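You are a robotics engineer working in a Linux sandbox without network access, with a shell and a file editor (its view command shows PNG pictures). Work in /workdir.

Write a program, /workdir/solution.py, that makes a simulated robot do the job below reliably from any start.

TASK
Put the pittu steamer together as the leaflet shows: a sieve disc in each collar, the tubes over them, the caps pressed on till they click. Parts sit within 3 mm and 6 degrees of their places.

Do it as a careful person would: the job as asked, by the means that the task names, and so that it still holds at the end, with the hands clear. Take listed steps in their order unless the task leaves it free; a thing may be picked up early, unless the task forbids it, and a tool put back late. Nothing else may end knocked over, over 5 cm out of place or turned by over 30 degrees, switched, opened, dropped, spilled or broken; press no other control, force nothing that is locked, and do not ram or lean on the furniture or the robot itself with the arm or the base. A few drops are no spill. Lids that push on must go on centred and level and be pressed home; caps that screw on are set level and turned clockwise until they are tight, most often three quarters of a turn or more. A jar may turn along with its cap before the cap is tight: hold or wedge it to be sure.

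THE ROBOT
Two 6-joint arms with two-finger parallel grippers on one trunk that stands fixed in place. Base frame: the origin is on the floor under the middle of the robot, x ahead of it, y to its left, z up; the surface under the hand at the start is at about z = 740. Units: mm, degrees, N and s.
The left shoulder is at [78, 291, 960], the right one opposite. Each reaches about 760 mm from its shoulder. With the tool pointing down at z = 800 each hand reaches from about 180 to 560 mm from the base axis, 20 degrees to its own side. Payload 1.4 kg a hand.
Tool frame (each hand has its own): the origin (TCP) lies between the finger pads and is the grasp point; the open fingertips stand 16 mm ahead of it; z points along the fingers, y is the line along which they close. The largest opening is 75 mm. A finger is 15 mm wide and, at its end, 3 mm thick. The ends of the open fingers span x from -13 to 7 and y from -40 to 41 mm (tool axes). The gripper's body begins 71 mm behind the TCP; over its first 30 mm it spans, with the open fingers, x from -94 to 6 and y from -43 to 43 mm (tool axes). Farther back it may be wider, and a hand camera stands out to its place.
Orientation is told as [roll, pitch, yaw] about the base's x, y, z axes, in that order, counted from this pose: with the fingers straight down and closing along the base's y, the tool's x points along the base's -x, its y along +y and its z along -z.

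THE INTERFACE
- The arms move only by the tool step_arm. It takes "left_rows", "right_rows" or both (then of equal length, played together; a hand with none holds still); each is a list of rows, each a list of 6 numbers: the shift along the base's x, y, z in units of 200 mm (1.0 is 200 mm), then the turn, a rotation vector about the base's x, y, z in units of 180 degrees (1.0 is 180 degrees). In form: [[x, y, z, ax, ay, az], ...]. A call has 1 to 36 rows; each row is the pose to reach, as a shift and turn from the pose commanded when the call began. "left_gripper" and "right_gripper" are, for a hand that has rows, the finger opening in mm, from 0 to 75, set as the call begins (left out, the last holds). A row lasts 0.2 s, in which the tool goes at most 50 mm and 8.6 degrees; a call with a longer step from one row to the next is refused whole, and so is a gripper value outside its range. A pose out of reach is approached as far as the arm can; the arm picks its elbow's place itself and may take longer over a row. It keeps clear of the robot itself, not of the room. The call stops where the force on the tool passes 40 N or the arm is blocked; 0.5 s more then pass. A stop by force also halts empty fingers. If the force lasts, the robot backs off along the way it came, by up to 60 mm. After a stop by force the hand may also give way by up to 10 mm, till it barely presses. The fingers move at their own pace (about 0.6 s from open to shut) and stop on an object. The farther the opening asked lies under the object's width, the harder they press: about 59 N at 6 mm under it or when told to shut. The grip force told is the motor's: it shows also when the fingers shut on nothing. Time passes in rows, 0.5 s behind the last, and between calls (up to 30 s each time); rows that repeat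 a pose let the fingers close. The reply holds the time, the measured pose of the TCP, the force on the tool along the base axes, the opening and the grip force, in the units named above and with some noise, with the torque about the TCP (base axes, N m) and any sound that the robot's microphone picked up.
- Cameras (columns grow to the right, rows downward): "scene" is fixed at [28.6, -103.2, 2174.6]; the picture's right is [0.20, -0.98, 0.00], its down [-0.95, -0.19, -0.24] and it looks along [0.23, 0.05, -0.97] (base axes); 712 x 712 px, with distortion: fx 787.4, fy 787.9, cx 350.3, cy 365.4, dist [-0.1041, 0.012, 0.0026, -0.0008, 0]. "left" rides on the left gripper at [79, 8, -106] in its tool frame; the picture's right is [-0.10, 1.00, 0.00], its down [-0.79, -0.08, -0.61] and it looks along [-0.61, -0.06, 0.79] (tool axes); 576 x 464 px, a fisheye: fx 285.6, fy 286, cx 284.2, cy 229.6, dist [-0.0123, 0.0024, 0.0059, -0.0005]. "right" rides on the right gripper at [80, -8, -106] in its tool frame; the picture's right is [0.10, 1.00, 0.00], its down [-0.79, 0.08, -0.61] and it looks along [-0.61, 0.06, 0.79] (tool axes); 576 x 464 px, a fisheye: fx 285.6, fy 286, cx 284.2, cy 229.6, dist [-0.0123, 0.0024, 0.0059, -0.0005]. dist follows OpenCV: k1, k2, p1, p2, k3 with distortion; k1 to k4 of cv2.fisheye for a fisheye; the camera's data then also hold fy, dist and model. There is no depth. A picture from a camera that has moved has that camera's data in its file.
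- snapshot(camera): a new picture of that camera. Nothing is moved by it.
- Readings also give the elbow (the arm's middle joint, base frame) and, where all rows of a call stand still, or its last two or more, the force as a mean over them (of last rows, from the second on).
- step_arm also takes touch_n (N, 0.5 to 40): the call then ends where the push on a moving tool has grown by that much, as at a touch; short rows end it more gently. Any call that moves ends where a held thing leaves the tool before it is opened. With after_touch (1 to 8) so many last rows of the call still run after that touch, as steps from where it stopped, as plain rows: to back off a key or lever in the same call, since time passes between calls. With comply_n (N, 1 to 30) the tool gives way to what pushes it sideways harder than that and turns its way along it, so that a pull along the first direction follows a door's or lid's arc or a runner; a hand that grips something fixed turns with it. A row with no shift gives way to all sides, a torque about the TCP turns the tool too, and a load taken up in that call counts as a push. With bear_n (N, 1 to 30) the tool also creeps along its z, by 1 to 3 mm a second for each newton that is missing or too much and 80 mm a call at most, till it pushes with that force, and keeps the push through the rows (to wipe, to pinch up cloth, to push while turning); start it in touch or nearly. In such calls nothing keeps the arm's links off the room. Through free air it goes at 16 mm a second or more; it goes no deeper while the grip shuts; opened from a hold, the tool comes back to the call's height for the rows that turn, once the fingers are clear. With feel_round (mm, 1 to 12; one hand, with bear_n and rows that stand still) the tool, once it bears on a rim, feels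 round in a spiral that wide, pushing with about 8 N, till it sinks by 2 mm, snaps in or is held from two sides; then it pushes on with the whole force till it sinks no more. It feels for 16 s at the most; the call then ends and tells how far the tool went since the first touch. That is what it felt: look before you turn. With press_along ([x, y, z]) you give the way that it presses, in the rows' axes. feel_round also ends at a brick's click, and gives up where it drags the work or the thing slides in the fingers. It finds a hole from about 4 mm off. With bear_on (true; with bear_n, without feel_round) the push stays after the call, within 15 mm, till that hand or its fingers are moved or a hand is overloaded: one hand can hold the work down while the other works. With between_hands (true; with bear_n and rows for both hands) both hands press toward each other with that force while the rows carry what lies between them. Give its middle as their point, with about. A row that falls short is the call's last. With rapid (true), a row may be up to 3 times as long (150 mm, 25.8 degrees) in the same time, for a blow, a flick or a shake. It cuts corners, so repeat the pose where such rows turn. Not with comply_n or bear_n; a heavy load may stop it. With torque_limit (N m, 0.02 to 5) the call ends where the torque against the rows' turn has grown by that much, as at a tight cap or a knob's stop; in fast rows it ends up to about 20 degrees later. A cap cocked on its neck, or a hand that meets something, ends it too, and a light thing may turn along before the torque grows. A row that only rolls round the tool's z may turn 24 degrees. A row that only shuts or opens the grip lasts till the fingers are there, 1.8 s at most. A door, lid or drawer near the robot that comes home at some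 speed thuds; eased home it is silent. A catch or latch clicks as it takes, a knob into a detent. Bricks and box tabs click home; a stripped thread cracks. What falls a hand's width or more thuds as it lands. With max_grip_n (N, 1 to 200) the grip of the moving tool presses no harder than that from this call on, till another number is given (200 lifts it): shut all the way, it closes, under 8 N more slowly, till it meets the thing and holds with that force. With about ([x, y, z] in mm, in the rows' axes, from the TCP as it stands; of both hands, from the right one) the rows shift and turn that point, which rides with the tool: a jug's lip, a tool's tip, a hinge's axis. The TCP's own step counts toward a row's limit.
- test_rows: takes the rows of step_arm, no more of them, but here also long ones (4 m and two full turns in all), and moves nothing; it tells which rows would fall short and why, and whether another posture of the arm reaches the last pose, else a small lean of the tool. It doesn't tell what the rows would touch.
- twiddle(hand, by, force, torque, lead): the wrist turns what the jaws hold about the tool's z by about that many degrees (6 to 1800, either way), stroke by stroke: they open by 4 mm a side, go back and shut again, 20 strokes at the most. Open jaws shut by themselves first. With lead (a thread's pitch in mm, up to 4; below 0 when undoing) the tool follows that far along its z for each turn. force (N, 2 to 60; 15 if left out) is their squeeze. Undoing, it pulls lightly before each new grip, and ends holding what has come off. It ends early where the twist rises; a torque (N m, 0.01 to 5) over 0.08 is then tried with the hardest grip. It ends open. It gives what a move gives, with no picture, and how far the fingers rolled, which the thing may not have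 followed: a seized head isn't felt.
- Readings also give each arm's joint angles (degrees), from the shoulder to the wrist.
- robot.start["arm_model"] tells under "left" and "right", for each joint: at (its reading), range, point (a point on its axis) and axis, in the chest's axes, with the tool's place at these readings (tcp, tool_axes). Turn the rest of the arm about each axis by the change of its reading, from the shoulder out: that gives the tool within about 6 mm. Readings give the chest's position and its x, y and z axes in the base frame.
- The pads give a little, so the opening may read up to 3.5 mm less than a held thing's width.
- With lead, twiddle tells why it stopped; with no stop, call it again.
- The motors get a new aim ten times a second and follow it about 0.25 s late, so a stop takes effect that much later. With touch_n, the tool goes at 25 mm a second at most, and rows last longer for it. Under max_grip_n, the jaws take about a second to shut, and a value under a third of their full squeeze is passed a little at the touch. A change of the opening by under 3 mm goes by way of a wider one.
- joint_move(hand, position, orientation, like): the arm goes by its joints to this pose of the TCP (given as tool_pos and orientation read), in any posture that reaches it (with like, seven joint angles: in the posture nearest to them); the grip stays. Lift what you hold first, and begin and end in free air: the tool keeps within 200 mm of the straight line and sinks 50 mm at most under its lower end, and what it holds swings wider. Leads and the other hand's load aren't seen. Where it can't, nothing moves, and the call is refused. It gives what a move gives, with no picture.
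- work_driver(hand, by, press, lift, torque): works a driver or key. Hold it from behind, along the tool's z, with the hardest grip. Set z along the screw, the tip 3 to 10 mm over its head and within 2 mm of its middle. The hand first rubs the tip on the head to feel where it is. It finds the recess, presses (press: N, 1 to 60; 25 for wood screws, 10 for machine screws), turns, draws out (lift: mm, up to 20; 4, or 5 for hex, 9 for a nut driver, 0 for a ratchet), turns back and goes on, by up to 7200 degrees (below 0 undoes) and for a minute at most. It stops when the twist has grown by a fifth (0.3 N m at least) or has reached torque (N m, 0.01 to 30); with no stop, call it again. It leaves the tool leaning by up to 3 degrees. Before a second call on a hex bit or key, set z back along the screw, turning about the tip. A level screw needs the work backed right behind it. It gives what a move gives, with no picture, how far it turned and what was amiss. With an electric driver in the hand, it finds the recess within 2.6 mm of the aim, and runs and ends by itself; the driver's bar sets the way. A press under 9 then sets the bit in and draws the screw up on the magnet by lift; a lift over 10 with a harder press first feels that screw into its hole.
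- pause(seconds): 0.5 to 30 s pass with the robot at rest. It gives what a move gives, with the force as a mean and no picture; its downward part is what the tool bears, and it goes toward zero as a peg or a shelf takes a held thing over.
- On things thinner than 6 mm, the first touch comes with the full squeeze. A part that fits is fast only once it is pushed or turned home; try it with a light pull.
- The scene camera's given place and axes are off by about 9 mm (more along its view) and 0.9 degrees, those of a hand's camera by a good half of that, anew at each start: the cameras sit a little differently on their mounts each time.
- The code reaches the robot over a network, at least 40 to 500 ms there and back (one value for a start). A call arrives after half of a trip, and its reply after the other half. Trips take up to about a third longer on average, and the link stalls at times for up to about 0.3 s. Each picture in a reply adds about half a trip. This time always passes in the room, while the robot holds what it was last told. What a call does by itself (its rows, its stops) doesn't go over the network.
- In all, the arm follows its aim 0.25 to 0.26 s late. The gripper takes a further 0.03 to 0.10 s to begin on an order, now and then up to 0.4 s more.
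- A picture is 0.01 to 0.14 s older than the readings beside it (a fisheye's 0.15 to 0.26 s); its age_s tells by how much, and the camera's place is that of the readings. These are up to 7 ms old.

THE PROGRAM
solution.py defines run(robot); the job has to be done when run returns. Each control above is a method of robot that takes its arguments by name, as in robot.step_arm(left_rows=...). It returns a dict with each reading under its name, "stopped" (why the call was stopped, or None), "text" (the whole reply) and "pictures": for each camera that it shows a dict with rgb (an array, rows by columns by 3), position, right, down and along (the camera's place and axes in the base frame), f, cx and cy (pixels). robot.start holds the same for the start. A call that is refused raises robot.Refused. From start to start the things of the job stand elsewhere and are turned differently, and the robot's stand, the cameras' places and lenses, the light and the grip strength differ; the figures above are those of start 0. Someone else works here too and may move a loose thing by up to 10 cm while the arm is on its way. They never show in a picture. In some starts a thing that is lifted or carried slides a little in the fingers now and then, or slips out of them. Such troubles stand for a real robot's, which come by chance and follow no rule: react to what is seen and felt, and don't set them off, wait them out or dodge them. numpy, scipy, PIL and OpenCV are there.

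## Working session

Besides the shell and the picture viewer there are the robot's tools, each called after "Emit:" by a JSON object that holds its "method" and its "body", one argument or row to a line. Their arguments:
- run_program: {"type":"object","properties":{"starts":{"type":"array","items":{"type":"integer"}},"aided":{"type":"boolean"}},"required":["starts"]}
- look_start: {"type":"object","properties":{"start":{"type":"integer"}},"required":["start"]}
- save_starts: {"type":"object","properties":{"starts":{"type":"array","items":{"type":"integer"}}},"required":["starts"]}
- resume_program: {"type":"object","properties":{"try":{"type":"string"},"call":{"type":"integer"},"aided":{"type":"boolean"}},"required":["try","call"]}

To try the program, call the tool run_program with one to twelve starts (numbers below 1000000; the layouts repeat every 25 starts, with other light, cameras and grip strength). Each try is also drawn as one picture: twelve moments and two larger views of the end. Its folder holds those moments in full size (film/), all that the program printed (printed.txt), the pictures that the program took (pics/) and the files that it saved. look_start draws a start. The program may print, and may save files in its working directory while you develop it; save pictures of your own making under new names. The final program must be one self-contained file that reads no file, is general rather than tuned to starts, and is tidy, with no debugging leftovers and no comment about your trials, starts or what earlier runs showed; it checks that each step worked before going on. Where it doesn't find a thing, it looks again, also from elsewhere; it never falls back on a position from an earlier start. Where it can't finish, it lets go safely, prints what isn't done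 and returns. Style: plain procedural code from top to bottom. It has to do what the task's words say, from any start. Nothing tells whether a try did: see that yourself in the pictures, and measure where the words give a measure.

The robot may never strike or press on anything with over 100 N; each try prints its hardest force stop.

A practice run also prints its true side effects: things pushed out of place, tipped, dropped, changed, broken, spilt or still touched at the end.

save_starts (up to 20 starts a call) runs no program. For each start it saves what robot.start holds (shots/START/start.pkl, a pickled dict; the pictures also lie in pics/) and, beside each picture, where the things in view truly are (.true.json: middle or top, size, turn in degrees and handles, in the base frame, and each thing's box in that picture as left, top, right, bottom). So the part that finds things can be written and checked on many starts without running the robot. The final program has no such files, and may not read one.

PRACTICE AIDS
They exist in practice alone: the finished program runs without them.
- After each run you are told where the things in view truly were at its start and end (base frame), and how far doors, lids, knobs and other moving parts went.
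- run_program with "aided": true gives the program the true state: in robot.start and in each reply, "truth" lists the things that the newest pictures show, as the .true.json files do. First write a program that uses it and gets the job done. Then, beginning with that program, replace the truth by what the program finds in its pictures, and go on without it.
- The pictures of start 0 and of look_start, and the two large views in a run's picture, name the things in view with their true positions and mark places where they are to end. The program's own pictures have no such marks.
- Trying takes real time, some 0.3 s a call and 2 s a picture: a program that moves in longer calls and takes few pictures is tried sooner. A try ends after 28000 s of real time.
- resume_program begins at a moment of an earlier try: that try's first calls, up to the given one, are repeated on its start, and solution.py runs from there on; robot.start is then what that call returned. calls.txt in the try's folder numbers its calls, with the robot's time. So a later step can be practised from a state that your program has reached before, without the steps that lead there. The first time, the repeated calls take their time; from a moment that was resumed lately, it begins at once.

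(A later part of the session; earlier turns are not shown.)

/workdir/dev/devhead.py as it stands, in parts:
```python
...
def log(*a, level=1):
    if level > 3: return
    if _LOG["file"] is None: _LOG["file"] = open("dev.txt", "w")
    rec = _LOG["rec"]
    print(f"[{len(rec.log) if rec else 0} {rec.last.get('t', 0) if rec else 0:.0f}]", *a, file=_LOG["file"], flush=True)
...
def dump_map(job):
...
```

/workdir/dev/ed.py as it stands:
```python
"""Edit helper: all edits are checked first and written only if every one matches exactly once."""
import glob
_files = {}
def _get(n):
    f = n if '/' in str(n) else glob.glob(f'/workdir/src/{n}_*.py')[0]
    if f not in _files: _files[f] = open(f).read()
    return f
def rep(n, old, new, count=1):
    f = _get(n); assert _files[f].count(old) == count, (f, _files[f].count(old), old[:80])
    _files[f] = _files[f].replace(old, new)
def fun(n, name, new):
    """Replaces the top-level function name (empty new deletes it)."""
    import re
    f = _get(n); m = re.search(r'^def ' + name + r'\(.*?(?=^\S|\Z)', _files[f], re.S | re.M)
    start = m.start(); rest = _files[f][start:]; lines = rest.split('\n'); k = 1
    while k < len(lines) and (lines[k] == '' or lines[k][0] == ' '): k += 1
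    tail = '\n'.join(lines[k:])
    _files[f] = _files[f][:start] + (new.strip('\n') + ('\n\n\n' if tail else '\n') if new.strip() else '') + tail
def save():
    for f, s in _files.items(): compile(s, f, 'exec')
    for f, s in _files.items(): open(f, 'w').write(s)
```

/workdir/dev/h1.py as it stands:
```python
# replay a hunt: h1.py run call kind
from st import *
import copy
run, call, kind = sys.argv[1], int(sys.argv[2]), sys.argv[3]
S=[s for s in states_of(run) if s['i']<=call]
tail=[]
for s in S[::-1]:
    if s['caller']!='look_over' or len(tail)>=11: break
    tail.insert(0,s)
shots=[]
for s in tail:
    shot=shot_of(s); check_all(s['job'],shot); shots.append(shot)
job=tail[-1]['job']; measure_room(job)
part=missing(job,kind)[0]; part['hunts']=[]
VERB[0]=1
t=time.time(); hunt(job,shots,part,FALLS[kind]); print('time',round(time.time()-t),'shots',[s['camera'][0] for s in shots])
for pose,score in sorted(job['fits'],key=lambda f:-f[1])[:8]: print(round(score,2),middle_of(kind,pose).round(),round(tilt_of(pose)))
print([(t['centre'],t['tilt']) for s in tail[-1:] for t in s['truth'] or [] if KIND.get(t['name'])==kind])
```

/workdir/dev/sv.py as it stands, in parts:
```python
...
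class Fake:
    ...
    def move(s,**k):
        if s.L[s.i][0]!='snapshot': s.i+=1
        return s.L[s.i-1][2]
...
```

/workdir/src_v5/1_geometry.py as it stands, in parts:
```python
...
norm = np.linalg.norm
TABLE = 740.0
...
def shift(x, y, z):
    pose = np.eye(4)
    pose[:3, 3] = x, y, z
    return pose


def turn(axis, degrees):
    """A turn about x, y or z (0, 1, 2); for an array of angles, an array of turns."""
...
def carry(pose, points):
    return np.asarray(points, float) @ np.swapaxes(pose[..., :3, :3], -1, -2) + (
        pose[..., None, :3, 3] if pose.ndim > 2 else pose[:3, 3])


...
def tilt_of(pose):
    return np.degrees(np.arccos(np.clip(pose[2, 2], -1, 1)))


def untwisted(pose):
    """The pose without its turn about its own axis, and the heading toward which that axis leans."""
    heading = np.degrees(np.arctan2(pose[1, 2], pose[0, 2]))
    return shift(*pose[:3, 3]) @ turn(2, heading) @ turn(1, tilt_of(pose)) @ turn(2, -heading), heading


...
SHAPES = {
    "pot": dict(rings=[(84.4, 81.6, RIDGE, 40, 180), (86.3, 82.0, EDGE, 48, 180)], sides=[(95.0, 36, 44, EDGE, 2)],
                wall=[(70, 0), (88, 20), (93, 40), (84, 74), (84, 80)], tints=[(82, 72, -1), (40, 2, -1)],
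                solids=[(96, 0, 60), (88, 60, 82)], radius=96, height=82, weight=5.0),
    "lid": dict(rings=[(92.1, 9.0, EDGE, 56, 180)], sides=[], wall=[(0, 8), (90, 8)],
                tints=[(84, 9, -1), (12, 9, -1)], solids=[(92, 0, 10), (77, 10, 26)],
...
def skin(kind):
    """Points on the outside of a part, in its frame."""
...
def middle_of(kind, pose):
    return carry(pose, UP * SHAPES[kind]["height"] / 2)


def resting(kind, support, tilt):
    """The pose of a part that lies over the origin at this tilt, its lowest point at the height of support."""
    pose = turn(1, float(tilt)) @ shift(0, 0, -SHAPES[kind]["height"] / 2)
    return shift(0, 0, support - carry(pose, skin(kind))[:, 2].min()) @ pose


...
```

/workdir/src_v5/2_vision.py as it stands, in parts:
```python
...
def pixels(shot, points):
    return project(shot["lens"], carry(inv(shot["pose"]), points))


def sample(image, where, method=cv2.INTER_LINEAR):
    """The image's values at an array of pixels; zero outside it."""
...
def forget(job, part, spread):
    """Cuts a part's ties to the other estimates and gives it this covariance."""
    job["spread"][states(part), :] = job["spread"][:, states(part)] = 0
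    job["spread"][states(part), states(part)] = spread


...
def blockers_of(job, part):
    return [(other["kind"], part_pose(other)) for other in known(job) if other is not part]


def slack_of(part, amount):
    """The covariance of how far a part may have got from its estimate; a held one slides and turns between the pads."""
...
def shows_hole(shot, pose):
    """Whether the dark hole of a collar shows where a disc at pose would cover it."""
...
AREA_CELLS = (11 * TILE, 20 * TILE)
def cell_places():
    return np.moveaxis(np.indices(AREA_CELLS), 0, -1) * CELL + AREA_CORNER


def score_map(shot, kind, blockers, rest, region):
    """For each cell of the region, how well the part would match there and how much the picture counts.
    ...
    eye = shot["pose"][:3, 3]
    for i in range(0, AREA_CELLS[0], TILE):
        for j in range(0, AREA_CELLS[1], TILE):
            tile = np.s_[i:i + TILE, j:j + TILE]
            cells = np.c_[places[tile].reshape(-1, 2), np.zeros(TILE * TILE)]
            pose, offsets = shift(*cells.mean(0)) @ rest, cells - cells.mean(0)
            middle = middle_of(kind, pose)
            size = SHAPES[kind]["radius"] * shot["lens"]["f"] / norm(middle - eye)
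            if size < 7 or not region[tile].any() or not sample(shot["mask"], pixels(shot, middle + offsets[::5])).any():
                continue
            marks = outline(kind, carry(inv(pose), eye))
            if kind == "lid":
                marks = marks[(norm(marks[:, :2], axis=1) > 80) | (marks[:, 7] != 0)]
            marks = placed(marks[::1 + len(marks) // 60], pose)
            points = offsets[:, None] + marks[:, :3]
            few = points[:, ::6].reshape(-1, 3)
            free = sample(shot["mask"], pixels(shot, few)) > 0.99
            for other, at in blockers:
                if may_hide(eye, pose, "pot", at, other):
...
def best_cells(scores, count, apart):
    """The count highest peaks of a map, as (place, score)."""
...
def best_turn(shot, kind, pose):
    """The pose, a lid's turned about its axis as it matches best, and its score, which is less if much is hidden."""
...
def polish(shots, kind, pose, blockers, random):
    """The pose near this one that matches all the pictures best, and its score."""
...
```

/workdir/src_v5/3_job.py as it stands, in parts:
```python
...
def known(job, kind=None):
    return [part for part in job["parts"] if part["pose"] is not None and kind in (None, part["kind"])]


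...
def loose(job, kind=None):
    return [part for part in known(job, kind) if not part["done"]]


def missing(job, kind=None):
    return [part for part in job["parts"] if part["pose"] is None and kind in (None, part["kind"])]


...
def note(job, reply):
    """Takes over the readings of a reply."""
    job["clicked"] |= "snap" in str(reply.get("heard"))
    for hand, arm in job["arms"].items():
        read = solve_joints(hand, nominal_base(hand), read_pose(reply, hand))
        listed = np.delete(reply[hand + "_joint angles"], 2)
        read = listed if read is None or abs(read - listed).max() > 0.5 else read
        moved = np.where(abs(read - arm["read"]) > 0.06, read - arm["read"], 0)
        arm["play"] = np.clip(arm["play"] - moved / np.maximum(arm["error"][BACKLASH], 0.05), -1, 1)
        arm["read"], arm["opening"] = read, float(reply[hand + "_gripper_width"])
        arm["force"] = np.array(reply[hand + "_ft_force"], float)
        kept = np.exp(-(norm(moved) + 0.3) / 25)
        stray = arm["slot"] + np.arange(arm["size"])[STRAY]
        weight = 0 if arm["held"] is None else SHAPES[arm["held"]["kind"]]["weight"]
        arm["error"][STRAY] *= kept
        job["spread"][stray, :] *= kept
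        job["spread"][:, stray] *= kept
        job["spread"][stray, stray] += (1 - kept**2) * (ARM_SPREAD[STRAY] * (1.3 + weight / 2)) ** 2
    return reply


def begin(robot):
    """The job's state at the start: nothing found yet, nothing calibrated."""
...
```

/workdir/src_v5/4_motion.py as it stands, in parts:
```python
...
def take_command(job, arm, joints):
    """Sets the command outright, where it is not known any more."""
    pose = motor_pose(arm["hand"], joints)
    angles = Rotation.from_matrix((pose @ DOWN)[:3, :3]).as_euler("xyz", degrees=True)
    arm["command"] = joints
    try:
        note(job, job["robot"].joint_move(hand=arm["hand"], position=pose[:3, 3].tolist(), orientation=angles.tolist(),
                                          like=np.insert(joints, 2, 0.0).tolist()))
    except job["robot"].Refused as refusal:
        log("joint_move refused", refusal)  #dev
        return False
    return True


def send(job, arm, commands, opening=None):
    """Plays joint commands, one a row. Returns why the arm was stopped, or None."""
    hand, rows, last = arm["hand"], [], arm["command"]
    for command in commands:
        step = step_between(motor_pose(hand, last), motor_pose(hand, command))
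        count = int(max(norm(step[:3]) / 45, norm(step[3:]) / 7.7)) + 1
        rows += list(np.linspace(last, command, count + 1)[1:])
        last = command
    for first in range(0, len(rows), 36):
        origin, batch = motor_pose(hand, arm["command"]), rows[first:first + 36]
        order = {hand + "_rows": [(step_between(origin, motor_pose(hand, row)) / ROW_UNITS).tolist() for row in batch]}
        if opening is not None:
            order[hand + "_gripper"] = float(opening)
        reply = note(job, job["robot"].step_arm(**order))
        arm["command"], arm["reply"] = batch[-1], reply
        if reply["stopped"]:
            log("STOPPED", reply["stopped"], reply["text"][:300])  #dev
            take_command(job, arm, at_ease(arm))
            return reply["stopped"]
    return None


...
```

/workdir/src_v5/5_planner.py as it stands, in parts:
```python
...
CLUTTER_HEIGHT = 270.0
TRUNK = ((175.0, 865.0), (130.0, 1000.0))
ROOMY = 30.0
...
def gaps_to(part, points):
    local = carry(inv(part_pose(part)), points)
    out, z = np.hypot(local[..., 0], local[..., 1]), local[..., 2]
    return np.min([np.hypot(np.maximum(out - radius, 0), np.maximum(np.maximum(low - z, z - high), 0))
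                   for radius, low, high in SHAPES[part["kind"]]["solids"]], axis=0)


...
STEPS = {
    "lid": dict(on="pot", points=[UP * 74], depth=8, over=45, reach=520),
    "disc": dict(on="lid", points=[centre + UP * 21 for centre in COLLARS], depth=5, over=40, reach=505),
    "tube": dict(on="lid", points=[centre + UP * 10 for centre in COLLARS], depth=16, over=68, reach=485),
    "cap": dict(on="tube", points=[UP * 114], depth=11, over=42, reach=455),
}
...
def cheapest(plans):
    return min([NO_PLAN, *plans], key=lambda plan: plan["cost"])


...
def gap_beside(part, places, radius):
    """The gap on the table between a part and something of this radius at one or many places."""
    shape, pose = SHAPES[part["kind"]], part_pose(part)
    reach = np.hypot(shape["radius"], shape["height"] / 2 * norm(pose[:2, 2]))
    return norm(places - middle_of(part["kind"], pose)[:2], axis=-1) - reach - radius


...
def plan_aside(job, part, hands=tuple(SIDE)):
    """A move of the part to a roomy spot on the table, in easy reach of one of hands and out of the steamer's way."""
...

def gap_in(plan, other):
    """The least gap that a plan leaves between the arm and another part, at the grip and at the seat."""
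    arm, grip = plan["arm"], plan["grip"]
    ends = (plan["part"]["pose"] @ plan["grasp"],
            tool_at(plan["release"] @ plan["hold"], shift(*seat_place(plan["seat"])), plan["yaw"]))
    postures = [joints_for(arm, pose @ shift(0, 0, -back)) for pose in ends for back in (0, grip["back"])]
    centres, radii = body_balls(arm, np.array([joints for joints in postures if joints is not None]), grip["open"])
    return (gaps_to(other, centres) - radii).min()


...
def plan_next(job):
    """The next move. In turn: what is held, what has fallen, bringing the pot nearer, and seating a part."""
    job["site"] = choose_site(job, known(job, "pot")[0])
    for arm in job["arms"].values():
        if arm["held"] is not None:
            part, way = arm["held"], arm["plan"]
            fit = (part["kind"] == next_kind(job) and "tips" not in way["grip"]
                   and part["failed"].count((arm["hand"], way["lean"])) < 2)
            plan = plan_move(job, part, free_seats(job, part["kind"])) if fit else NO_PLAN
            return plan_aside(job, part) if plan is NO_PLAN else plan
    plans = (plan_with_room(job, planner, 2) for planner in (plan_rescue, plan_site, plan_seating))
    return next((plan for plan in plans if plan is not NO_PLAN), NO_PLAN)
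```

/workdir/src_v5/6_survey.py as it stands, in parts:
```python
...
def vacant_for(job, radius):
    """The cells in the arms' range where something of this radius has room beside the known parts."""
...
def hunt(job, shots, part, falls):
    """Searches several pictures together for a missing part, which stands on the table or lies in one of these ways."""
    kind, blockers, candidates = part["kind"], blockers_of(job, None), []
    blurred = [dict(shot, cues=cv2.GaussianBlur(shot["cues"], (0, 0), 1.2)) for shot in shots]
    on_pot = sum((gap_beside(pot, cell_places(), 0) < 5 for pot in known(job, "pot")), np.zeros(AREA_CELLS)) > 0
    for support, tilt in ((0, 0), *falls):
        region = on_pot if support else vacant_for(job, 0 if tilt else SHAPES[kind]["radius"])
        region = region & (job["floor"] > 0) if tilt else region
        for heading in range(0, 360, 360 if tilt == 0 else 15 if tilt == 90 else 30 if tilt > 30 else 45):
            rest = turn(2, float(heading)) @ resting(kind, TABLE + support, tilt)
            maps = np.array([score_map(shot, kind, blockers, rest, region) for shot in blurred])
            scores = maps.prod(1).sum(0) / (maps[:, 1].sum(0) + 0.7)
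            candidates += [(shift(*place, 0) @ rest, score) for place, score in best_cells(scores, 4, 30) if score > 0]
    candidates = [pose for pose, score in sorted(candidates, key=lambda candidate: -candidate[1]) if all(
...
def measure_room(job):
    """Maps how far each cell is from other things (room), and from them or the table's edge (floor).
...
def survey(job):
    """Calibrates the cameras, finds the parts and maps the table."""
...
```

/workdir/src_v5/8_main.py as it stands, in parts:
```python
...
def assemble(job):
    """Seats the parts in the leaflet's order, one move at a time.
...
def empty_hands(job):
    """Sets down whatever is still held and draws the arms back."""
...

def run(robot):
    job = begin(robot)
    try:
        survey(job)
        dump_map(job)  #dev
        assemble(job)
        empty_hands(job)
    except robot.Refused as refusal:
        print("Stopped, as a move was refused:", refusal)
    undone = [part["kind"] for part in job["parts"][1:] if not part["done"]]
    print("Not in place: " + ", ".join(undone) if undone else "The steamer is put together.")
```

```bash
cd /workdir/dev; python - <<'EOF'
from ed import *
rep(3, '''        arm["force"] = np.array(reply[hand + "_ft_force"], float)
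''', '')
rep(5, 'TRUNK = ((175.0, 865.0), (130.0, 1000.0))', 'TRUNK = ((190.0, 865.0), (130.0, 1000.0))')
rep(4, '''    except job["robot"].Refused as refusal:
        log("joint_move refused", refusal)  #dev
        return False
    return True
''', '''    except job["robot"].Refused as refusal:
        print("A move by the joints was refused:", refusal)
''')
rep(4, '''        reply = note(job, job["robot"].step_arm(**order))
        arm["command"], arm["reply"] = batch[-1], reply
''', '''        try:
            reply = note(job, job["robot"].step_arm(**order))
        except job["robot"].Refused as refusal:
            print("A move was refused:", refusal)
            return "refused"
        arm["command"] = batch[-1]
''')
fun(8, 'run', '''
def run(robot):
    job = begin(robot)
    survey(job)
    dump_map(job)  #dev
    assemble(job)
    empty_hands(job)
    undone = [part["kind"] for part in job["parts"][1:] if not part["done"]]
    print("Not in place: " + ", ".join(undone) if undone else "The steamer is put together.")
''')
rep(2, '''            if size < 7 or not region[tile].any() or not sample(shot["mask"], pixels(shot, middle + offsets[::5])).any():
                continue
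''', '''            shows = region[tile].any() and sample(shot["mask"], pixels(shot, middle + offsets[::5])).any()
            if size < 7 or not shows:
                continue
''')
fun(6, 'hunt', '''
def empty_collars(job, shot):
    """The places of the collars whose dark hole shows from above. From afar they look much like a disc."""
    poses = [lid["pose"] @ shift(*point) for lid in known(job, "lid") for point in STEPS["disc"]["points"]]
    return [pose[:3, 3] for pose in poses if shows_hole(shot, pose)]


def candidates_for(job, shots, kind, falls):
    """Rough poses in which a part may stand on the table or lie in one of these ways, the likeliest first."""
    places, blockers, candidates = cell_places(), blockers_of(job, None), []
    blurred = [dict(shot, cues=cv2.GaussianBlur(shot["cues"], (0, 0), 1.2)) for shot in shots]
    on_pot = sum((gap_beside(pot, places, 0) < 5 for pot in known(job, "pot")), np.zeros(AREA_CELLS)) > 0
    for collar in empty_collars(job, shots[0]) if kind == "disc" else ():
        on_pot &= norm(places - collar[:2], axis=2) > 16
    for support, tilt in ((0, 0), *falls):
        region = on_pot if support else vacant_for(job, 0 if tilt else SHAPES[kind]["radius"])
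        region = region & (job["floor"] > 0) if tilt else region
        for heading in range(0, 360, 360 if tilt == 0 else 15 if tilt == 90 else 30 if tilt > 30 else 45):
            rest = turn(2, float(heading)) @ resting(kind, TABLE + support, tilt)
            maps = np.array([score_map(shot, kind, blockers, rest, region) for shot in blurred])
            scores = maps.prod(1).sum(0) / (maps[:, 1].sum(0) + 0.7)
            candidates += [(shift(*place, 0) @ rest, score) for place, score in best_cells(scores, 4, 30) if score > 0]
    apart = [(middle_of(other, at), SHAPES[kind]["radius"]) for other, at in blockers if other not in ("pot", "lid")]
    return [pose for pose, score in sorted(candidates, key=lambda candidate: -candidate[1])
            if all(norm(middle_of(kind, pose) - middle) > gap for middle, gap in apart)]


def hunt(job, shots, part, falls):
    """Searches several pictures together for a missing part. A place that was tried before counts for less."""
    kind, blockers, tried, fits = part["kind"], blockers_of(job, None), [], [(shift(0, 0, 0), 0.0)]
    for pose in candidates_for(job, shots, kind, falls):
        if len(tried) < 24 and sum(norm(middle_of(kind, pose) - middle) < 30 for middle in tried) < 6:
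            tried.append(middle_of(kind, pose))
            turned = max((best_turn(shot, kind, pose) for shot in shots), key=lambda option: option[1])[0]
            fit, score = polish(shots, kind, turned, blockers, job["random"])
            fits.append((fit, score - 0.1 * sum(norm((fit - before)[:3, 3]) < 15 for before in part["hunts"])))
    job["fits"] = fits  #dev
    pose, score = max(fits, key=lambda fit: fit[1])
    part["hunts"].append(pose)
    log("hunted", kind, score, middle_of(kind, pose), tilt_of(pose), untwisted(pose)[1])  #dev
    if score > 0.35:
        part.update(pose=pose, trust=2)
        forget(job, part, slack_of(part, 3.0) + np.eye(6) * 0.05**2)
        measure_room(job)
''')
rep(5, '''def gap_in(plan, other):''', '''def plan_uncovering(job):
    """While a disc is missing, a move of a tube that it may have fallen into."""
    return cheapest(plan_aside(job, tube) for tube in loose(job, "tube") if missing(job, "disc") and not tube["moves"])


def gap_in(plan, other):''')
rep(5, '''"""The next move. In turn: what is held, what has fallen, bringing the pot nearer, and seating a part."""''',
 '''"""The next move. In turn: what is held, what has fallen, the pot's site, seating a part, and uncovering one."""''')
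rep(5, '(plan_rescue, plan_site, plan_seating))', '(plan_rescue, plan_site, plan_seating, plan_uncovering))')
save()
EOF
grep -n "wood" ../src/2_vision.py | awk 'length>126'; python h1.py 022_start506 204 disc & python h1.py 022_start511 264 disc > /tmp/b.txt; wait; cat /tmp/b.txt
```

```text
hunted disc 0.5561590488545234 [492.12  56.67 750.08] 134.7088831802454 -99.18540739760778
time 254 shots ['s', 'l', 'l', 'l', 's', 'l', 'r', 'r', 'r', 's', 'r']
0.56 [492.  57. 750.] 135
0.55 [467. -90. 851.] 8
0.51 [ 391. -344.  744.] 151
0.49 [508.  57. 740.] 130
0.44 [505.  59. 745.] 126
0.4 [ 389. -337.  740.] 142
0.35 [ 535. -358.  732.] 135
0.28 [743.  40. 767.] 126
[([369.0, 58.0, 751.0], 0), ([382.0, -87.0, 851.0], 3), ([491.0, 54.0, 751.0], 128)]
hunted disc 0.5712442023782517 [347.49 -53.04 849.5 ] 8.385179774688583 174.03274604675664
time 285 shots ['s', 'l', 'l', 'l', 's', 'l', 'r', 'r', 'r', 's', 'r']
0.57 [347. -53. 849.] 8
0.53 [ 382. -355.  744.] 149
0.53 [348. -54. 845.] 14
0.49 [ 378. -385.  750.] 136
0.49 [ 392. -360.  748.] 133
0.41 [ 378. -356.  759.] 155
0.31 [ 660. -152.  733.] 137
0.3 [712. 164. 758.] 129
[([372.0, 98.0, 751.0], 0), ([430.0, -90.0, 846.0], 0), ([422.0, 0.0, 846.0], 0)]
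```

```bash
cd /workdir/dev; python - <<'EOF'
from ed import *
fun(6, 'empty_collars', '''
def may_lie(job, above, kind, pose):
    """Whether a part has room at pose. An empty collar looks much like a disc, but its hole shows from above."""
    middle = middle_of(kind, pose)
    collars = [lid["pose"] @ shift(*point) for lid in known(job, "lid") for point in STEPS["disc"]["points"]]
    if kind == "disc" and any(norm(collar[:2, 3] - middle[:2]) < 14 and shows_hole(above, collar) for collar in collars):
        return False
    gaps = [gaps_to(other, middle) for other in known(job) if other["kind"] not in ("pot", "lid")]
    return min(gaps, default=np.inf) > 0.3 * SHAPES[kind]["height"] and carry(pose, skin(kind))[:, 2].min() > TABLE - 7
''')
rep(6, '''    places, blockers, candidates = cell_places(), blockers_of(job, None), []
''', '''    blockers, candidates = blockers_of(job, None), []
''')
rep(6, '''    on_pot = sum((gap_beside(pot, places, 0) < 5 for pot in known(job, "pot")), np.zeros(AREA_CELLS)) > 0
    for collar in empty_collars(job, shots[0]) if kind == "disc" else ():
        on_pot &= norm(places - collar[:2], axis=2) > 16
''', '''    on_pot = sum((gap_beside(pot, cell_places(), 0) < 5 for pot in known(job, "pot")), np.zeros(AREA_CELLS)) > 0
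''')
rep(6, '''for place, score in best_cells(scores, 4, 30) if score > 0]
    apart = [(middle_of(other, at), SHAPES[kind]["radius"]) for other, at in blockers if other not in ("pot", "lid")]
    return [pose for pose, score in sorted(candidates, key=lambda candidate: -candidate[1])
            if all(norm(middle_of(kind, pose) - middle) > gap for middle, gap in apart)]
''', '''for place, score in best_cells(scores, 6, 30) if score > 0]
    return [pose for pose, score in sorted(candidates, key=lambda candidate: -candidate[1])
            if may_lie(job, shots[0], kind, pose)]
''')
rep(6, '''            fits.append((fit, score - 0.1 * sum(norm((fit - before)[:3, 3]) < 15 for before in part["hunts"])))
''', '''            if may_lie(job, shots[0], kind, fit):
                fits.append((fit, score - 0.1 * sum(norm((fit - before)[:3, 3]) < 15 for before in part["hunts"])))
''')
save()
EOF
python h1.py 022_start506 204 disc & python h1.py 022_start511 264 disc > /tmp/b.txt; wait; cat /tmp/b.txt
```

```text
hunted disc 0.5560581376571936 [491.64  56.54 750.45] 132.91240397450179 -98.63605128727134
time 277 shots ['s', 'l', 'l', 'l', 's', 'l', 'r', 'r', 'r', 's', 'r']
0.56 [492.  57. 750.] 133
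0.53 [492.  56. 750.] 130
0.43 [503.  60. 748.] 126
0.3 [565. 595. 745.] 133
0.27 [ 731. -132.  754.] 132
0.27 [737.  35. 771.] 128
0.27 [755.  69. 755.] 130
0.25 [683. 592. 747.] 138
[([369.0, 58.0, 751.0], 0), ([382.0, -87.0, 851.0], 3), ([491.0, 54.0, 751.0], 128)]
hunted disc 0.34153167505378057 [710.31  22.72 755.81] 129.1799186748226 -172.10222472249376
time 298 shots ['s', 'l', 'l', 'l', 's', 'l', 'r', 'r', 'r', 's', 'r']
0.34 [710.  23. 756.] 129
0.27 [755.  10. 751.] 0
0.27 [695.  -1. 746.] 125
0.26 [757.  62. 751.] 0
0.26 [ 763. -597.  752.] 134
0.25 [ 738. -592.  754.] 133
0.25 [719. 329. 754.] 107
0.25 [706. 157. 768.] 120
[([372.0, 98.0, 751.0], 0), ([430.0, -90.0, 846.0], 0), ([422.0, 0.0, 846.0], 0)]
```

```bash
cd /workdir; sed -i 's/    if score > 0.35:\n        part.update/X/' src/6_survey.py; cd dev; python - <<'EOF'
from ed import *
rep(6, '''    if score > 0.35:
        part.update(pose=pose, trust=2)''', '''    if score > 0.36:
        part.update(pose=pose, trust=2)''')
save()
EOF
cd ..; ./build.sh dev && cp solution.py versions/v023.py
```

```text
2079 solution.py
```

Emit:
{"method": "run_program", "body": {
  "starts": [600,601,602,603,604,605,606,607,608,609,610,611]
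}}

```text
start 600: the program ran to its end; ended at 868 s after 300 calls; force stops 0; side effects: none; picture: runs/023_start600/film.png
truly, at the start (base frame, mm): steamer pot middle [484.0, 94.0, 781.0], turned 72.0 degrees; three-collar lid middle [617.0, 360.0, 753.0], turned 13.0 degrees; sieve disc middle [317.0, -1.0, 751.0], turned -108.0 degrees; steaming tube middle [506.0, -122.0, 802.0], turned 75.0 degrees; sieve disc middle [370.0, 428.0, 751.0], turned 12.0 degrees; steaming tube middle [536.0, -408.0, 802.0], turned -111.0 degrees; sieve disc middle [279.0, 225.0, 751.0], turned 114.0 degrees; steaming tube middle [396.0, -238.0, 802.0], turned 79.0 degrees; tube cap middle [287.0, -294.0, 755.0], turned 127.0 degrees; tube cap middle [367.0, -120.0, 755.0], turned -166.0 degrees; tube cap middle [403.0, -366.0, 755.0], turned -146.0 degrees
truly, at the end (base frame, mm): steamer pot middle [444.0, 9.0, 781.0], turned 62.0 degrees; three-collar lid middle [444.0, 9.0, 827.0], turned -37.0 degrees; sieve disc middle [393.0, 16.0, 846.0], turned -114.0 degrees; steaming tube middle [393.0, 15.0, 887.0], turned 97.0 degrees; sieve disc middle [476.0, 51.0, 846.0], turned -42.0 degrees; steaming tube middle [476.0, 50.0, 887.0], turned -61.0 degrees; steaming tube middle [464.0, -39.0, 887.0], turned 145.0 degrees; tube cap middle [393.0, 15.0, 953.0], turned 104.0 degrees; tube cap middle [476.0, 50.0, 953.0], turned -176.0 degrees; tube cap middle [464.0, -39.0, 953.0], turned -102.0 degrees; wide pierced sleeve middle [445.0, -545.0, 778.0], turned -90.0 degrees; stove wick middle [310.0, -624.0, 774.0], turned -90.0 degrees; stove wick middle [350.0, -624.0, 774.0], turned -90.0 degrees; stove wick middle [310.0, -660.0, 774.0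], turned -90.0 degrees; stove wick middle [350.0, -660.0, 774.0], turned -90.0 degrees; wick block middle [330.0, -660.0, 753.0], turned -90.0 degrees
The steamer is put together.

start 601: the program ran to its end; ended at 1414 s after 463 calls; force stops 0; side effects: none; picture: runs/023_start601/film.png
truly, at the start (base frame, mm): steamer pot middle [533.0, -38.0, 781.0], turned -91.0 degrees; three-collar lid middle [562.0, 203.0, 753.0], turned -74.0 degrees; sieve disc middle [331.0, 266.0, 751.0], turned 176.0 degrees; steaming tube middle [469.0, -432.0, 802.0], turned -169.0 degrees; sieve disc middle [357.0, 77.0, 751.0], turned -169.0 degrees; steaming tube middle [664.0, -230.0, 802.0], turned -155.0 degrees; sieve disc middle [407.0, 248.0, 751.0], turned -101.0 degrees; steaming tube middle [368.0, -194.0, 802.0], turned 105.0 degrees; tube cap middle [523.0, -188.0, 755.0], turned -102.0 degrees; tube cap middle [558.0, -324.0, 755.0], turned 79.0 degrees; tube cap middle [376.0, -421.0, 755.0], turned -96.0 degrees; stove wick middle [360.0, -674.0, 774.0], turned -90.0 degrees; stove wick middle [400.0, -674.0, 774.0], turned -90.0 degrees; wide pierced sleeve middle [495.0, -595.0, 778.0], turned -90.0 degrees; stove wick middle [360.0, -710.0, 774.0], turned -90.0 degrees; stove wick middle [400.0, -710.0, 774.0], turned -90.0 degrees
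truly, at the end (base frame, mm): steamer pot middle [398.0, -58.0, 781.0], turned -83.0 degrees; three-collar lid middle [398.0, -57.0, 827.0], turned -106.0 degrees; sieve disc middle [386.0, -7.0, 846.0], turned 141.0 degrees; steaming tube middle [361.0, -94.0, 887.0], turned -15.0 degrees; steaming tube middle [385.0, -7.0, 887.0], turned -124.0 degrees; sieve disc middle [361.0, -93.0, 846.0], turned -146.0 degrees; steaming tube middle [448.0, -71.0, 887.0], turned 76.0 degrees; tube cap middle [385.0, -7.0, 953.0], turned -74.0 degrees; tube cap middle [361.0, -94.0, 953.0], turned 116.0 degrees; tube cap middle [448.0, -71.0, 953.0], turned -45.0 degrees; stove wick middle [360.0, -674.0, 774.0], turned -90.0 degrees; wide pierced sleeve middle [496.0, -601.0, 778.0], turned -88.0 degrees
The steamer is put together.

start 602: the program ran to its end; ended at 864 s after 326 calls; force stops 0; side effects: none; picture: runs/023_start602/film.png
truly, at the start (base frame, mm): steamer pot middle [543.0, 6.0, 781.0], turned -80.0 degrees; three-collar lid middle [521.0, 387.0, 753.0], turned -6.0 degrees; sieve disc middle [377.0, 354.0, 751.0], turned 170.0 degrees; steaming tube middle [570.0, -198.0, 802.0], turned -41.0 degrees; sieve disc middle [358.0, 462.0, 751.0], turned -178.0 degrees; steaming tube middle [527.0, -304.0, 802.0], turned 63.0 degrees; sieve disc middle [600.0, 164.0, 751.0], turned 99.0 degrees; steaming tube middle [739.0, -294.0, 802.0], turned -38.0 degrees; tube cap middle [322.0, 91.0, 755.0], turned 38.0 degrees; tube cap middle [446.0, -155.0, 755.0], turned -7.0 degrees; tube cap middle [316.0, -205.0, 755.0], turned 152.0 degrees
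truly, at the end (base frame, mm): steamer pot middle [406.0, -19.0, 781.0], turned -90.0 degrees; three-collar lid middle [405.0, -18.0, 827.0], turned -43.0 degrees; steaming tube middle [420.0, -68.0, 887.0], turned 20.0 degrees; steaming tube middle [441.0, 20.0, 887.0], turned 103.0 degrees; steaming tube middle [354.0, -7.0, 887.0], turned -63.0 degrees; tube cap middle [354.0, -7.0, 953.0], turned 50.0 degrees; tube cap middle [420.0, -68.0, 953.0], turned 6.0 degrees; tube cap middle [441.0, 20.0, 953.0], turned 179.0 degrees; stove wick middle [360.0, -574.0, 774.0], turned -90.0 degrees; stove wick middle [400.0, -574.0, 774.0], turned -90.0 degrees; wide pierced sleeve middle [495.0, -495.0, 778.0], turned -90.0 degrees; stove wick middle [360.0, -610.0, 774.0], turned -90.0 degrees; stove wick middle [400.0, -610.0, 774.0], turned -90.0 degrees; wick block middle [380.0, -610.0, 753.0], turned -90.0 degrees; stove wick middle [360.0, -646.0, 774.0], turned -90.0 degrees; stove wick middle [400.0, -646.0, 774.0], turned -90.0 degrees
The steamer is put together.

start 603: the program ran to its end; ended at 732 s after 293 calls; force stops 0; side effects: none; picture: runs/023_start603/film.png
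truly, at the start (base frame, mm): steamer pot middle [504.0, -51.0, 781.0], turned 84.0 degrees; three-collar lid middle [481.0, 332.0, 753.0], turned 95.0 degrees; sieve disc middle [295.0, 159.0, 751.0], turned -50.0 degrees; steaming tube middle [520.0, -250.0, 802.0], turned -14.0 degrees; sieve disc middle [283.0, -8.0, 751.0], turned -178.0 degrees; steaming tube middle [421.0, -309.0, 802.0], turned 1.0 degrees; sieve disc middle [495.0, 169.0, 751.0], turned 121.0 degrees; steaming tube middle [535.0, -366.0, 802.0], turned -111.0 degrees; tube cap middle [335.0, -103.0, 755.0], turned 163.0 degrees; tube cap middle [427.0, -220.0, 755.0], turned -111.0 degrees; tube cap middle [298.0, -298.0, 755.0], turned 26.0 degrees
truly, at the end (base frame, mm): steamer pot middle [418.0, 12.0, 781.0], turned 97.0 degrees; three-collar lid middle [417.0, 11.0, 827.0], turned 84.0 degrees; sieve disc middle [438.0, -36.0, 846.0], turned -78.0 degrees; steaming tube middle [366.0, 17.0, 887.0], turned 28.0 degrees; sieve disc middle [365.0, 17.0, 846.0], turned 168.0 degrees; steaming tube middle [448.0, 52.0, 887.0], turned 43.0 degrees; sieve disc middle [448.0, 53.0, 846.0], turned 105.0 degrees; steaming tube middle [439.0, -37.0, 887.0], turned -28.0 degrees; tube cap middle [448.0, 52.0, 953.0], turned 151.0 degrees; tube cap middle [439.0, -37.0, 953.0], turned -88.0 degrees; tube cap middle [366.0, 17.0, 953.0], turned 7.0 degrees; wide pierced sleeve middle [445.0, -545.0, 778.0], turned -90.0 degrees; stove wick middle [310.0, -624.0, 774.0], turned -90.0 degrees; stove wick middle [350.0, -624.0, 774.0], turned -90.0 degrees; stove wick middle [310.0, -660.0, 774.0], turned -90.0 degrees; stove wick middle [350.0, -660.0, 774.0], turned -90.0 degrees
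The steamer is put together.

start 604: the program ran to its end; ended at 841 s after 318 calls; force stops 0; side effects: none; picture: runs/023_start604/film.png
truly, at the start (base frame, mm): steamer pot middle [541.0, -10.0, 781.0], turned -95.0 degrees; three-collar lid middle [537.0, 237.0, 753.0], turned 12.0 degrees; sieve disc middle [314.0, 67.0, 751.0], turned 78.0 degrees; steaming tube middle [603.0, -183.0, 802.0], turned -89.0 degrees; sieve disc middle [353.0, 196.0, 751.0], turned -83.0 degrees; steaming tube middle [619.0, -304.0, 802.0], turned 40.0 degrees; sieve disc middle [363.0, 288.0, 751.0], turned 22.0 degrees; steaming tube middle [503.0, -282.0, 802.0], turned -22.0 degrees; tube cap middle [516.0, -193.0, 755.0], turned 81.0 degrees; tube cap middle [385.0, -84.0, 755.0], turned -3.0 degrees; tube cap middle [386.0, -181.0, 755.0], turned 28.0 degrees; stove wick middle [360.0, -624.0, 774.0], turned -90.0 degrees; stove wick middle [400.0, -624.0, 774.0], turned -90.0 degrees; stove wick middle [360.0, -660.0, 774.0], turned -90.0 degrees; wide pierced sleeve middle [495.0, -545.0, 778.0], turned -90.0 degrees; stove wick middle [400.0, -660.0, 774.0], turned -90.0 degrees
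truly, at the end (base frame, mm): steamer pot middle [401.0, -43.0, 781.0], turned -91.0 degrees; three-collar lid middle [401.0, -41.0, 827.0], turned -45.0 degrees; sieve disc middle [351.0, -28.0, 846.0], turned 92.0 degrees; steaming tube middle [415.0, -91.0, 887.0], turned -31.0 degrees; sieve disc middle [437.0, -5.0, 846.0], turned -103.0 degrees; steaming tube middle [350.0, -28.0, 887.0], turned 88.0 degrees; sieve disc middle [414.0, -92.0, 846.0], turned -23.0 degrees; steaming tube middle [437.0, -5.0, 887.0], turned 14.0 degrees; tube cap middle [437.0, -5.0, 953.0], turned 105.0 degrees; tube cap middle [415.0, -91.0, 953.0], turned -7.0 degrees; tube cap middle [350.0, -28.0, 953.0], turned 11.0 degrees; stove wick middle [360.0, -624.0, 774.0], turned -90.0 degrees; wide pierced sleeve middle [495.0, -545.0, 778.0], turned -90.0 degrees; stove wick middle [400.0, -624.0, 774.0], turned -90.0 degrees; stove wick middle [360.0, -660.0, 774.0], turned -90.0 degrees; stove wick middle [400.0, -660.0, 774.0], turned -90.0 degrees
The steamer is put together.

start 605: the program ran to its end; ended at 847 s after 296 calls; force stops 0; side effects: none; picture: runs/023_start605/film.png
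truly, at the start (base frame, mm): steamer pot middle [495.0, -75.0, 781.0], turned 101.0 degrees; three-collar lid middle [472.0, 253.0, 753.0], turned -165.0 degrees; sieve disc middle [310.0, -67.0, 751.0], turned 88.0 degrees; steaming tube middle [615.0, -376.0, 802.0], turned -164.0 degrees; sieve disc middle [308.0, 184.0, 751.0], turned -33.0 degrees; steaming tube middle [486.0, -347.0, 802.0], turned 74.0 degrees; sieve disc middle [424.0, 85.0, 751.0], turned -118.0 degrees; steaming tube middle [547.0, -244.0, 802.0], turned -92.0 degrees; tube cap middle [308.0, 62.0, 755.0], turned -44.0 degrees; tube cap middle [340.0, -267.0, 755.0], turned 3.0 degrees; tube cap middle [404.0, -483.0, 755.0], turned -83.0 degrees; stove wick middle [310.0, -674.0, 774.0], turned -90.0 degrees; stove wick middle [350.0, -674.0, 774.0], turned -90.0 degrees; wide pierced sleeve middle [445.0, -595.0, 778.0], turned -90.0 degrees; stove wick middle [310.0, -710.0, 774.0], turned -90.0 degrees; stove wick middle [350.0, -710.0, 774.0], turned -90.0 degrees
truly, at the end (base frame, mm): steamer pot middle [436.0, -50.0, 781.0], turned 130.0 degrees; three-collar lid middle [436.0, -51.0, 827.0], turned 137.0 degrees; sieve disc middle [401.0, -90.0, 846.0], turned 115.0 degrees; steaming tube middle [401.0, -89.0, 887.0], turned -105.0 degrees; sieve disc middle [487.0, -63.0, 846.0], turned -67.0 degrees; steaming tube middle [487.0, -63.0, 887.0], turned 109.0 degrees; sieve disc middle [421.0, -1.0, 846.0], turned -147.0 degrees; steaming tube middle [422.0, -1.0, 887.0], turned -59.0 degrees; tube cap middle [487.0, -63.0, 953.0], turned -71.0 degrees; tube cap middle [401.0, -89.0, 953.0], turned 28.0 degrees; tube cap middle [422.0, -1.0, 953.0], turned -15.0 degrees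; wide pierced sleeve middle [445.0, -595.0, 778.0], turned -90.0 degrees; stove wick middle [310.0, -674.0, 774.0], turned -90.0 degrees; stove wick middle [350.0, -674.0, 774.0], turned -90.0 degrees
The steamer is put together.

start 606: the program ran to its end; ended at 869 s after 319 calls; force stops 0; side effects: none; picture: runs/023_start606/film.png
truly, at the start (base frame, mm): steamer pot middle [540.0, -28.0, 781.0], turned -94.0 degrees; three-collar lid middle [595.0, 292.0, 753.0], turned -85.0 degrees; sieve disc middle [369.0, 58.0, 751.0], turned -36.0 degrees; steaming tube middle [649.0, -213.0, 802.0], turned 166.0 degrees; sieve disc middle [431.0, 156.0, 751.0], turned 104.0 degrees; steaming tube middle [608.0, -400.0, 802.0], turned -1.0 degrees; sieve disc middle [442.0, 382.0, 751.0], turned 29.0 degrees; steaming tube middle [507.0, -198.0, 802.0], turned 165.0 degrees; tube cap middle [385.0, -357.0, 755.0], turned -156.0 degrees; tube cap middle [399.0, -252.0, 755.0], turned -128.0 degrees; tube cap middle [521.0, -376.0, 755.0], turned -106.0 degrees; stove wick middle [410.0, -624.0, 774.0], turned -90.0 degrees; stove wick middle [410.0, -660.0, 774.0], turned -90.0 degrees; stove wick middle [450.0, -624.0, 774.0], turned -90.0 degrees; stove wick middle [450.0, -660.0, 774.0], turned -90.0 degrees; stove wick middle [410.0, -696.0, 774.0], turned -90.0 degrees
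truly, at the end (base frame, mm): steamer pot middle [431.0, -60.0, 781.0], turned -108.0 degrees; three-collar lid middle [431.0, -60.0, 827.0], turned -104.0 degrees; sieve disc middle [418.0, -10.0, 846.0], turned -38.0 degrees; steaming tube middle [395.0, -98.0, 887.0], turned -147.0 degrees; sieve disc middle [483.0, -72.0, 846.0], turned 82.0 degrees; steaming tube middle [417.0, -10.0, 887.0], turned 49.0 degrees; sieve disc middle [396.0, -98.0, 846.0], turned -73.0 degrees; steaming tube middle [482.0, -72.0, 887.0], turned -179.0 degrees; tube cap middle [482.0, -72.0, 953.0], turned -118.0 degrees; tube cap middle [395.0, -98.0, 953.0], turned -97.0 degrees; tube cap middle [417.0, -10.0, 953.0], turned -57.0 degrees; stove wick middle [410.0, -624.0, 774.0], turned -90.0 degrees; stove wick middle [450.0, -624.0, 774.0], turned -90.0 degrees; wide pierced sleeve middle [545.0, -545.0, 778.0], turned -90.0 degrees
The steamer is put together.

start 607: the program ran to its end; ended at 824 s after 305 calls; force stops 0; side effects: none; picture: runs/023_start607/film.png
truly, at the start (base frame, mm): steamer pot middle [618.0, -44.0, 781.0], turned -106.0 degrees; three-collar lid middle [654.0, 267.0, 753.0], turned 11.0 degrees; sieve disc middle [492.0, 148.0, 751.0], turned 108.0 degrees; steaming tube middle [681.0, -266.0, 802.0], turned 116.0 degrees; sieve disc middle [406.0, 86.0, 751.0], turned 19.0 degrees; steaming tube middle [791.0, -380.0, 802.0], turned -35.0 degrees; sieve disc middle [437.0, 231.0, 751.0], turned 20.0 degrees; steaming tube middle [454.0, -322.0, 802.0], turned 33.0 degrees; tube cap middle [413.0, -121.0, 755.0], turned 29.0 degrees; tube cap middle [582.0, -225.0, 755.0], turned 94.0 degrees; tube cap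 middle [559.0, -440.0, 755.0], turned 59.0 degrees; stove wick middle [460.0, -674.0, 774.0], turned -90.0 degrees; stove wick middle [460.0, -710.0, 774.0], turned -90.0 degrees; stove wick middle [500.0, -674.0, 774.0], turned -90.0 degrees; wick block middle [480.0, -710.0, 753.0], turned -90.0 degrees; stove wick middle [500.0, -710.0, 774.0], turned -90.0 degrees
truly, at the end (base frame, mm): steamer pot middle [495.0, -6.0, 781.0], turned -114.0 degrees; three-collar lid middle [495.0, -6.0, 827.0], turned -36.0 degrees; steaming tube middle [515.0, -54.0, 887.0], turned 161.0 degrees; steaming tube middle [442.0, -1.0, 887.0], turned -31.0 degrees; steaming tube middle [526.0, 36.0, 887.0], turned 72.0 degrees; tube cap middle [526.0, 36.0, 953.0], turned 29.0 degrees; tube cap middle [442.0, -1.0, 953.0], turned 124.0 degrees; tube cap middle [515.0, -54.0, 953.0], turned 104.0 degrees
The steamer is put together.

start 608: the program ran to its end; ended at 874 s after 313 calls; force stops 0; side effects: none; picture: runs/023_start608/film.png
truly, at the start (base frame, mm): steamer pot middle [512.0, -11.0, 781.0], turned -102.0 degrees; three-collar lid middle [515.0, 257.0, 753.0], turned -77.0 degrees; sieve disc middle [306.0, 195.0, 751.0], turned -118.0 degrees; steaming tube middle [565.0, -180.0, 802.0], turned -103.0 degrees; sieve disc middle [327.0, 366.0, 751.0], turned 11.0 degrees; steaming tube middle [590.0, -294.0, 802.0], turned -105.0 degrees; sieve disc middle [314.0, 118.0, 751.0], turned 162.0 degrees; steaming tube middle [528.0, -409.0, 802.0], turned 155.0 degrees; tube cap middle [310.0, -242.0, 755.0], turned -9.0 degrees; tube cap middle [342.0, -155.0, 755.0], turned -98.0 degrees; tube cap middle [401.0, -276.0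, 755.0], turned -110.0 degrees; stove wick middle [310.0, -624.0, 774.0], turned -90.0 degrees; stove wick middle [350.0, -624.0, 774.0], turned -90.0 degrees; wide pierced sleeve middle [445.0, -545.0, 778.0], turned -90.0 degrees; stove wick middle [310.0, -660.0, 774.0], turned -90.0 degrees; stove wick middle [350.0, -660.0, 774.0], turned -90.0 degrees
truly, at the end (base frame, mm): steamer pot middle [401.0, -19.0, 781.0], turned -93.0 degrees; three-collar lid middle [401.0, -19.0, 827.0], turned -102.0 degrees; steaming tube middle [366.0, -57.0, 887.0], turned -77.0 degrees; steaming tube middle [451.0, -29.0, 887.0], turned -51.0 degrees; steaming tube middle [384.0, 30.0, 887.0], turned -147.0 degrees; tube cap middle [384.0, 30.0, 953.0], turned 16.0 degrees; tube cap middle [366.0, -57.0, 953.0], turned -127.0 degrees; tube cap middle [451.0, -29.0, 953.0], turned -79.0 degrees; wide pierced sleeve middle [445.0, -545.0, 778.0], turned -90.0 degrees; stove wick middle [310.0, -624.0, 774.0], turned -90.0 degrees; stove wick middle [350.0, -624.0, 774.0], turned -90.0 degrees; stove wick middle [310.0, -660.0, 774.0], turned -90.0 degrees; stove wick middle [350.0, -660.0, 774.0], turned -90.0 degrees; wick block middle [330.0, -660.0, 753.0], turned -90.0 degrees
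The steamer is put together.

start 609: the program ran to its end; ended at 845 s after 333 calls; force stops 0; side effects: none; picture: runs/023_start609/film.png
truly, at the start (base frame, mm): steamer pot middle [609.0, -67.0, 781.0], turned -82.0 degrees; three-collar lid middle [608.0, 234.0, 753.0], turned -94.0 degrees; sieve disc middle [388.0, 47.0, 751.0], turned 132.0 degrees; steaming tube middle [565.0, -241.0, 802.0], turned 125.0 degrees; sieve disc middle [442.0, 261.0, 751.0], turned -3.0 degrees; steaming tube middle [744.0, -340.0, 802.0], turned -50.0 degrees; sieve disc middle [403.0, 379.0, 751.0], turned 26.0 degrees; steaming tube middle [672.0, -449.0, 802.0], turned 65.0 degrees; tube cap middle [390.0, -70.0, 755.0], turned -105.0 degrees; tube cap middle [457.0, -283.0, 755.0], turned -62.0 degrees; tube cap middle [486.0, -459.0, 755.0], turned 80.0 degrees; stove wick middle [410.0, -674.0, 774.0], turned -90.0 degrees; stove wick middle [450.0, -674.0, 774.0], turned -90.0 degrees; stove wick middle [410.0, -710.0, 774.0], turned -90.0 degrees; wide pierced sleeve middle [545.0, -595.0, 778.0], turned -90.0 degrees; stove wick middle [450.0, -710.0, 774.0], turned -90.0 degrees
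truly, at the end (base frame, mm): steamer pot middle [440.0, -75.0, 781.0], turned -94.0 degrees; three-collar lid middle [441.0, -76.0, 827.0], turned -105.0 degrees; sieve disc middle [491.0, -90.0, 846.0], turned 148.0 degrees; steaming tube middle [490.0, -89.0, 887.0], turned 145.0 degrees; sieve disc middle [404.0, -113.0, 846.0], turned -47.0 degrees; steaming tube middle [404.0, -113.0, 887.0], turned 2.0 degrees; sieve disc middle [427.0, -26.0, 846.0], turned -28.0 degrees; steaming tube middle [427.0, -25.0, 887.0], turned 51.0 degrees; tube cap middle [427.0, -25.0, 953.0], turned -103.0 degrees; tube cap middle [490.0, -89.0, 953.0], turned -38.0 degrees; tube cap middle [404.0, -113.0, 953.0], turned 129.0 degrees
The steamer is put together.

start 610: the program ran to its end; ended at 799 s after 305 calls; force stops 0; side effects: none; picture: runs/023_start610/film.png
truly, at the start (base frame, mm): steamer pot middle [558.0, 19.0, 781.0], turned -86.0 degrees; three-collar lid middle [529.0, 258.0, 753.0], turned -174.0 degrees; sieve disc middle [376.0, 100.0, 751.0], turned -55.0 degrees; steaming tube middle [605.0, -351.0, 802.0], turned -128.0 degrees; sieve disc middle [370.0, 188.0, 751.0], turned 83.0 degrees; steaming tube middle [610.0, -132.0, 802.0], turned 100.0 degrees; sieve disc middle [381.0, 5.0, 751.0], turned -5.0 degrees; steaming tube middle [440.0, -274.0, 802.0], turned 113.0 degrees; tube cap middle [373.0, -102.0, 755.0], turned -110.0 degrees; tube cap middle [482.0, -173.0, 755.0], turned -99.0 degrees; tube cap middle [359.0, -418.0, 755.0], turned 8.0 degrees; stove wick middle [360.0, -624.0, 774.0], turned -90.0 degrees; stove wick middle [400.0, -624.0, 774.0], turned -90.0 degrees; stove wick middle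 [360.0, -660.0, 774.0], turned -90.0 degrees; stove wick middle [400.0, -660.0, 774.0], turned -90.0 degrees; wide pierced sleeve middle [495.0, -545.0, 778.0], turned -90.0 degrees
truly, at the end (base frame, mm): steamer pot middle [470.0, -4.0, 781.0], turned -76.0 degrees; three-collar lid middle [470.0, -4.0, 827.0], turned 143.0 degrees; sieve disc middle [450.0, 44.0, 846.0], turned -45.0 degrees; steaming tube middle [521.0, -11.0, 887.0], turned -91.0 degrees; steaming tube middle [438.0, -46.0, 887.0], turned 136.0 degrees; steaming tube middle [450.0, 43.0, 887.0], turned 150.0 degrees; tube cap middle [521.0, -11.0, 953.0], turned -110.0 degrees; tube cap middle [450.0, 43.0, 953.0], turned -74.0 degrees; tube cap middle [438.0, -46.0, 953.0], turned 63.0 degrees; stove wick middle [360.0, -624.0, 774.0], turned -90.0 degrees; wide pierced sleeve middle [495.0, -545.0, 778.0], turned -90.0 degrees; stove wick middle [400.0, -624.0, 774.0], turned -90.0 degrees; stove wick middle [360.0, -660.0, 774.0], turned -90.0 degrees; stove wick middle [400.0, -660.0, 774.0], turned -90.0 degrees
The steamer is put together.

start 611: the program ran to its end; ended at 889 s after 319 calls; force stops 0; side effects: none; picture: runs/023_start611/film.png
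truly, at the start (base frame, mm): steamer pot middle [552.0, 19.0, 781.0], turned 92.0 degrees; three-collar lid middle [565.0, 247.0, 753.0], turned 94.0 degrees; sieve disc middle [360.0, 187.0, 751.0], turned 103.0 degrees; steaming tube middle [370.0, 94.0, 802.0], turned -108.0 degrees; sieve disc middle [383.0, 322.0, 751.0], turned -65.0 degrees; steaming tube middle [497.0, -210.0, 802.0], turned -35.0 degrees; sieve disc middle [428.0, 392.0, 751.0], turned 154.0 degrees; steaming tube middle [373.0, 2.0, 802.0], turned 104.0 degrees; tube cap middle [669.0, -133.0, 755.0], turned -97.0 degrees; tube cap middle [708.0, -234.0, 755.0], turned 167.0 degrees; tube cap middle [384.0, -370.0, 755.0], turned -22.0 degrees; stove wick middle [360.0, -574.0, 774.0], turned -90.0 degrees; stove wick middle [400.0, -574.0, 774.0], turned -90.0 degrees; stove wick middle [360.0, -610.0, 774.0], turned -90.0 degrees; stove wick middle [400.0, -610.0, 774.0], turned -90.0 degrees; wide pierced sleeve middle [495.0, -495.0, 778.0], turned -90.0 degrees
truly, at the end (base frame, mm): steamer pot middle [401.0, -42.0, 781.0], turned 75.0 degrees; three-collar lid middle [402.0, -43.0, 827.0], turned 75.0 degrees; steaming tube middle [351.0, -30.0, 887.0], turned -122.0 degrees; steaming tube middle [416.0, -93.0, 887.0], turned 25.0 degrees; steaming tube middle [439.0, -5.0, 887.0], turned 57.0 degrees; tube cap middle [416.0, -93.0, 953.0], turned -82.0 degrees; tube cap middle [351.0, -30.0, 953.0], turned -156.0 degrees; tube cap middle [439.0, -5.0, 953.0], turned 28.0 degrees; stove wick middle [360.0, -574.0, 774.0], turned -90.0 degrees; stove wick middle [400.0, -574.0, 774.0], turned -90.0 degrees; wide pierced sleeve middle [495.0, -495.0, 778.0], turned -90.0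 degrees; stove wick middle [360.0, -610.0, 774.0], turned -90.0 degrees; stove wick middle [400.0, -610.0, 774.0], turned -90.0 degrees; wick block middle [380.0, -610.0, 753.0], turned -90.0 degrees; stove wick middle [360.0, -646.0, 774.0], turned -90.0 degrees; stove wick middle [400.0, -646.0, 774.0], turned -90.0 degrees
The steamer is put together.
```

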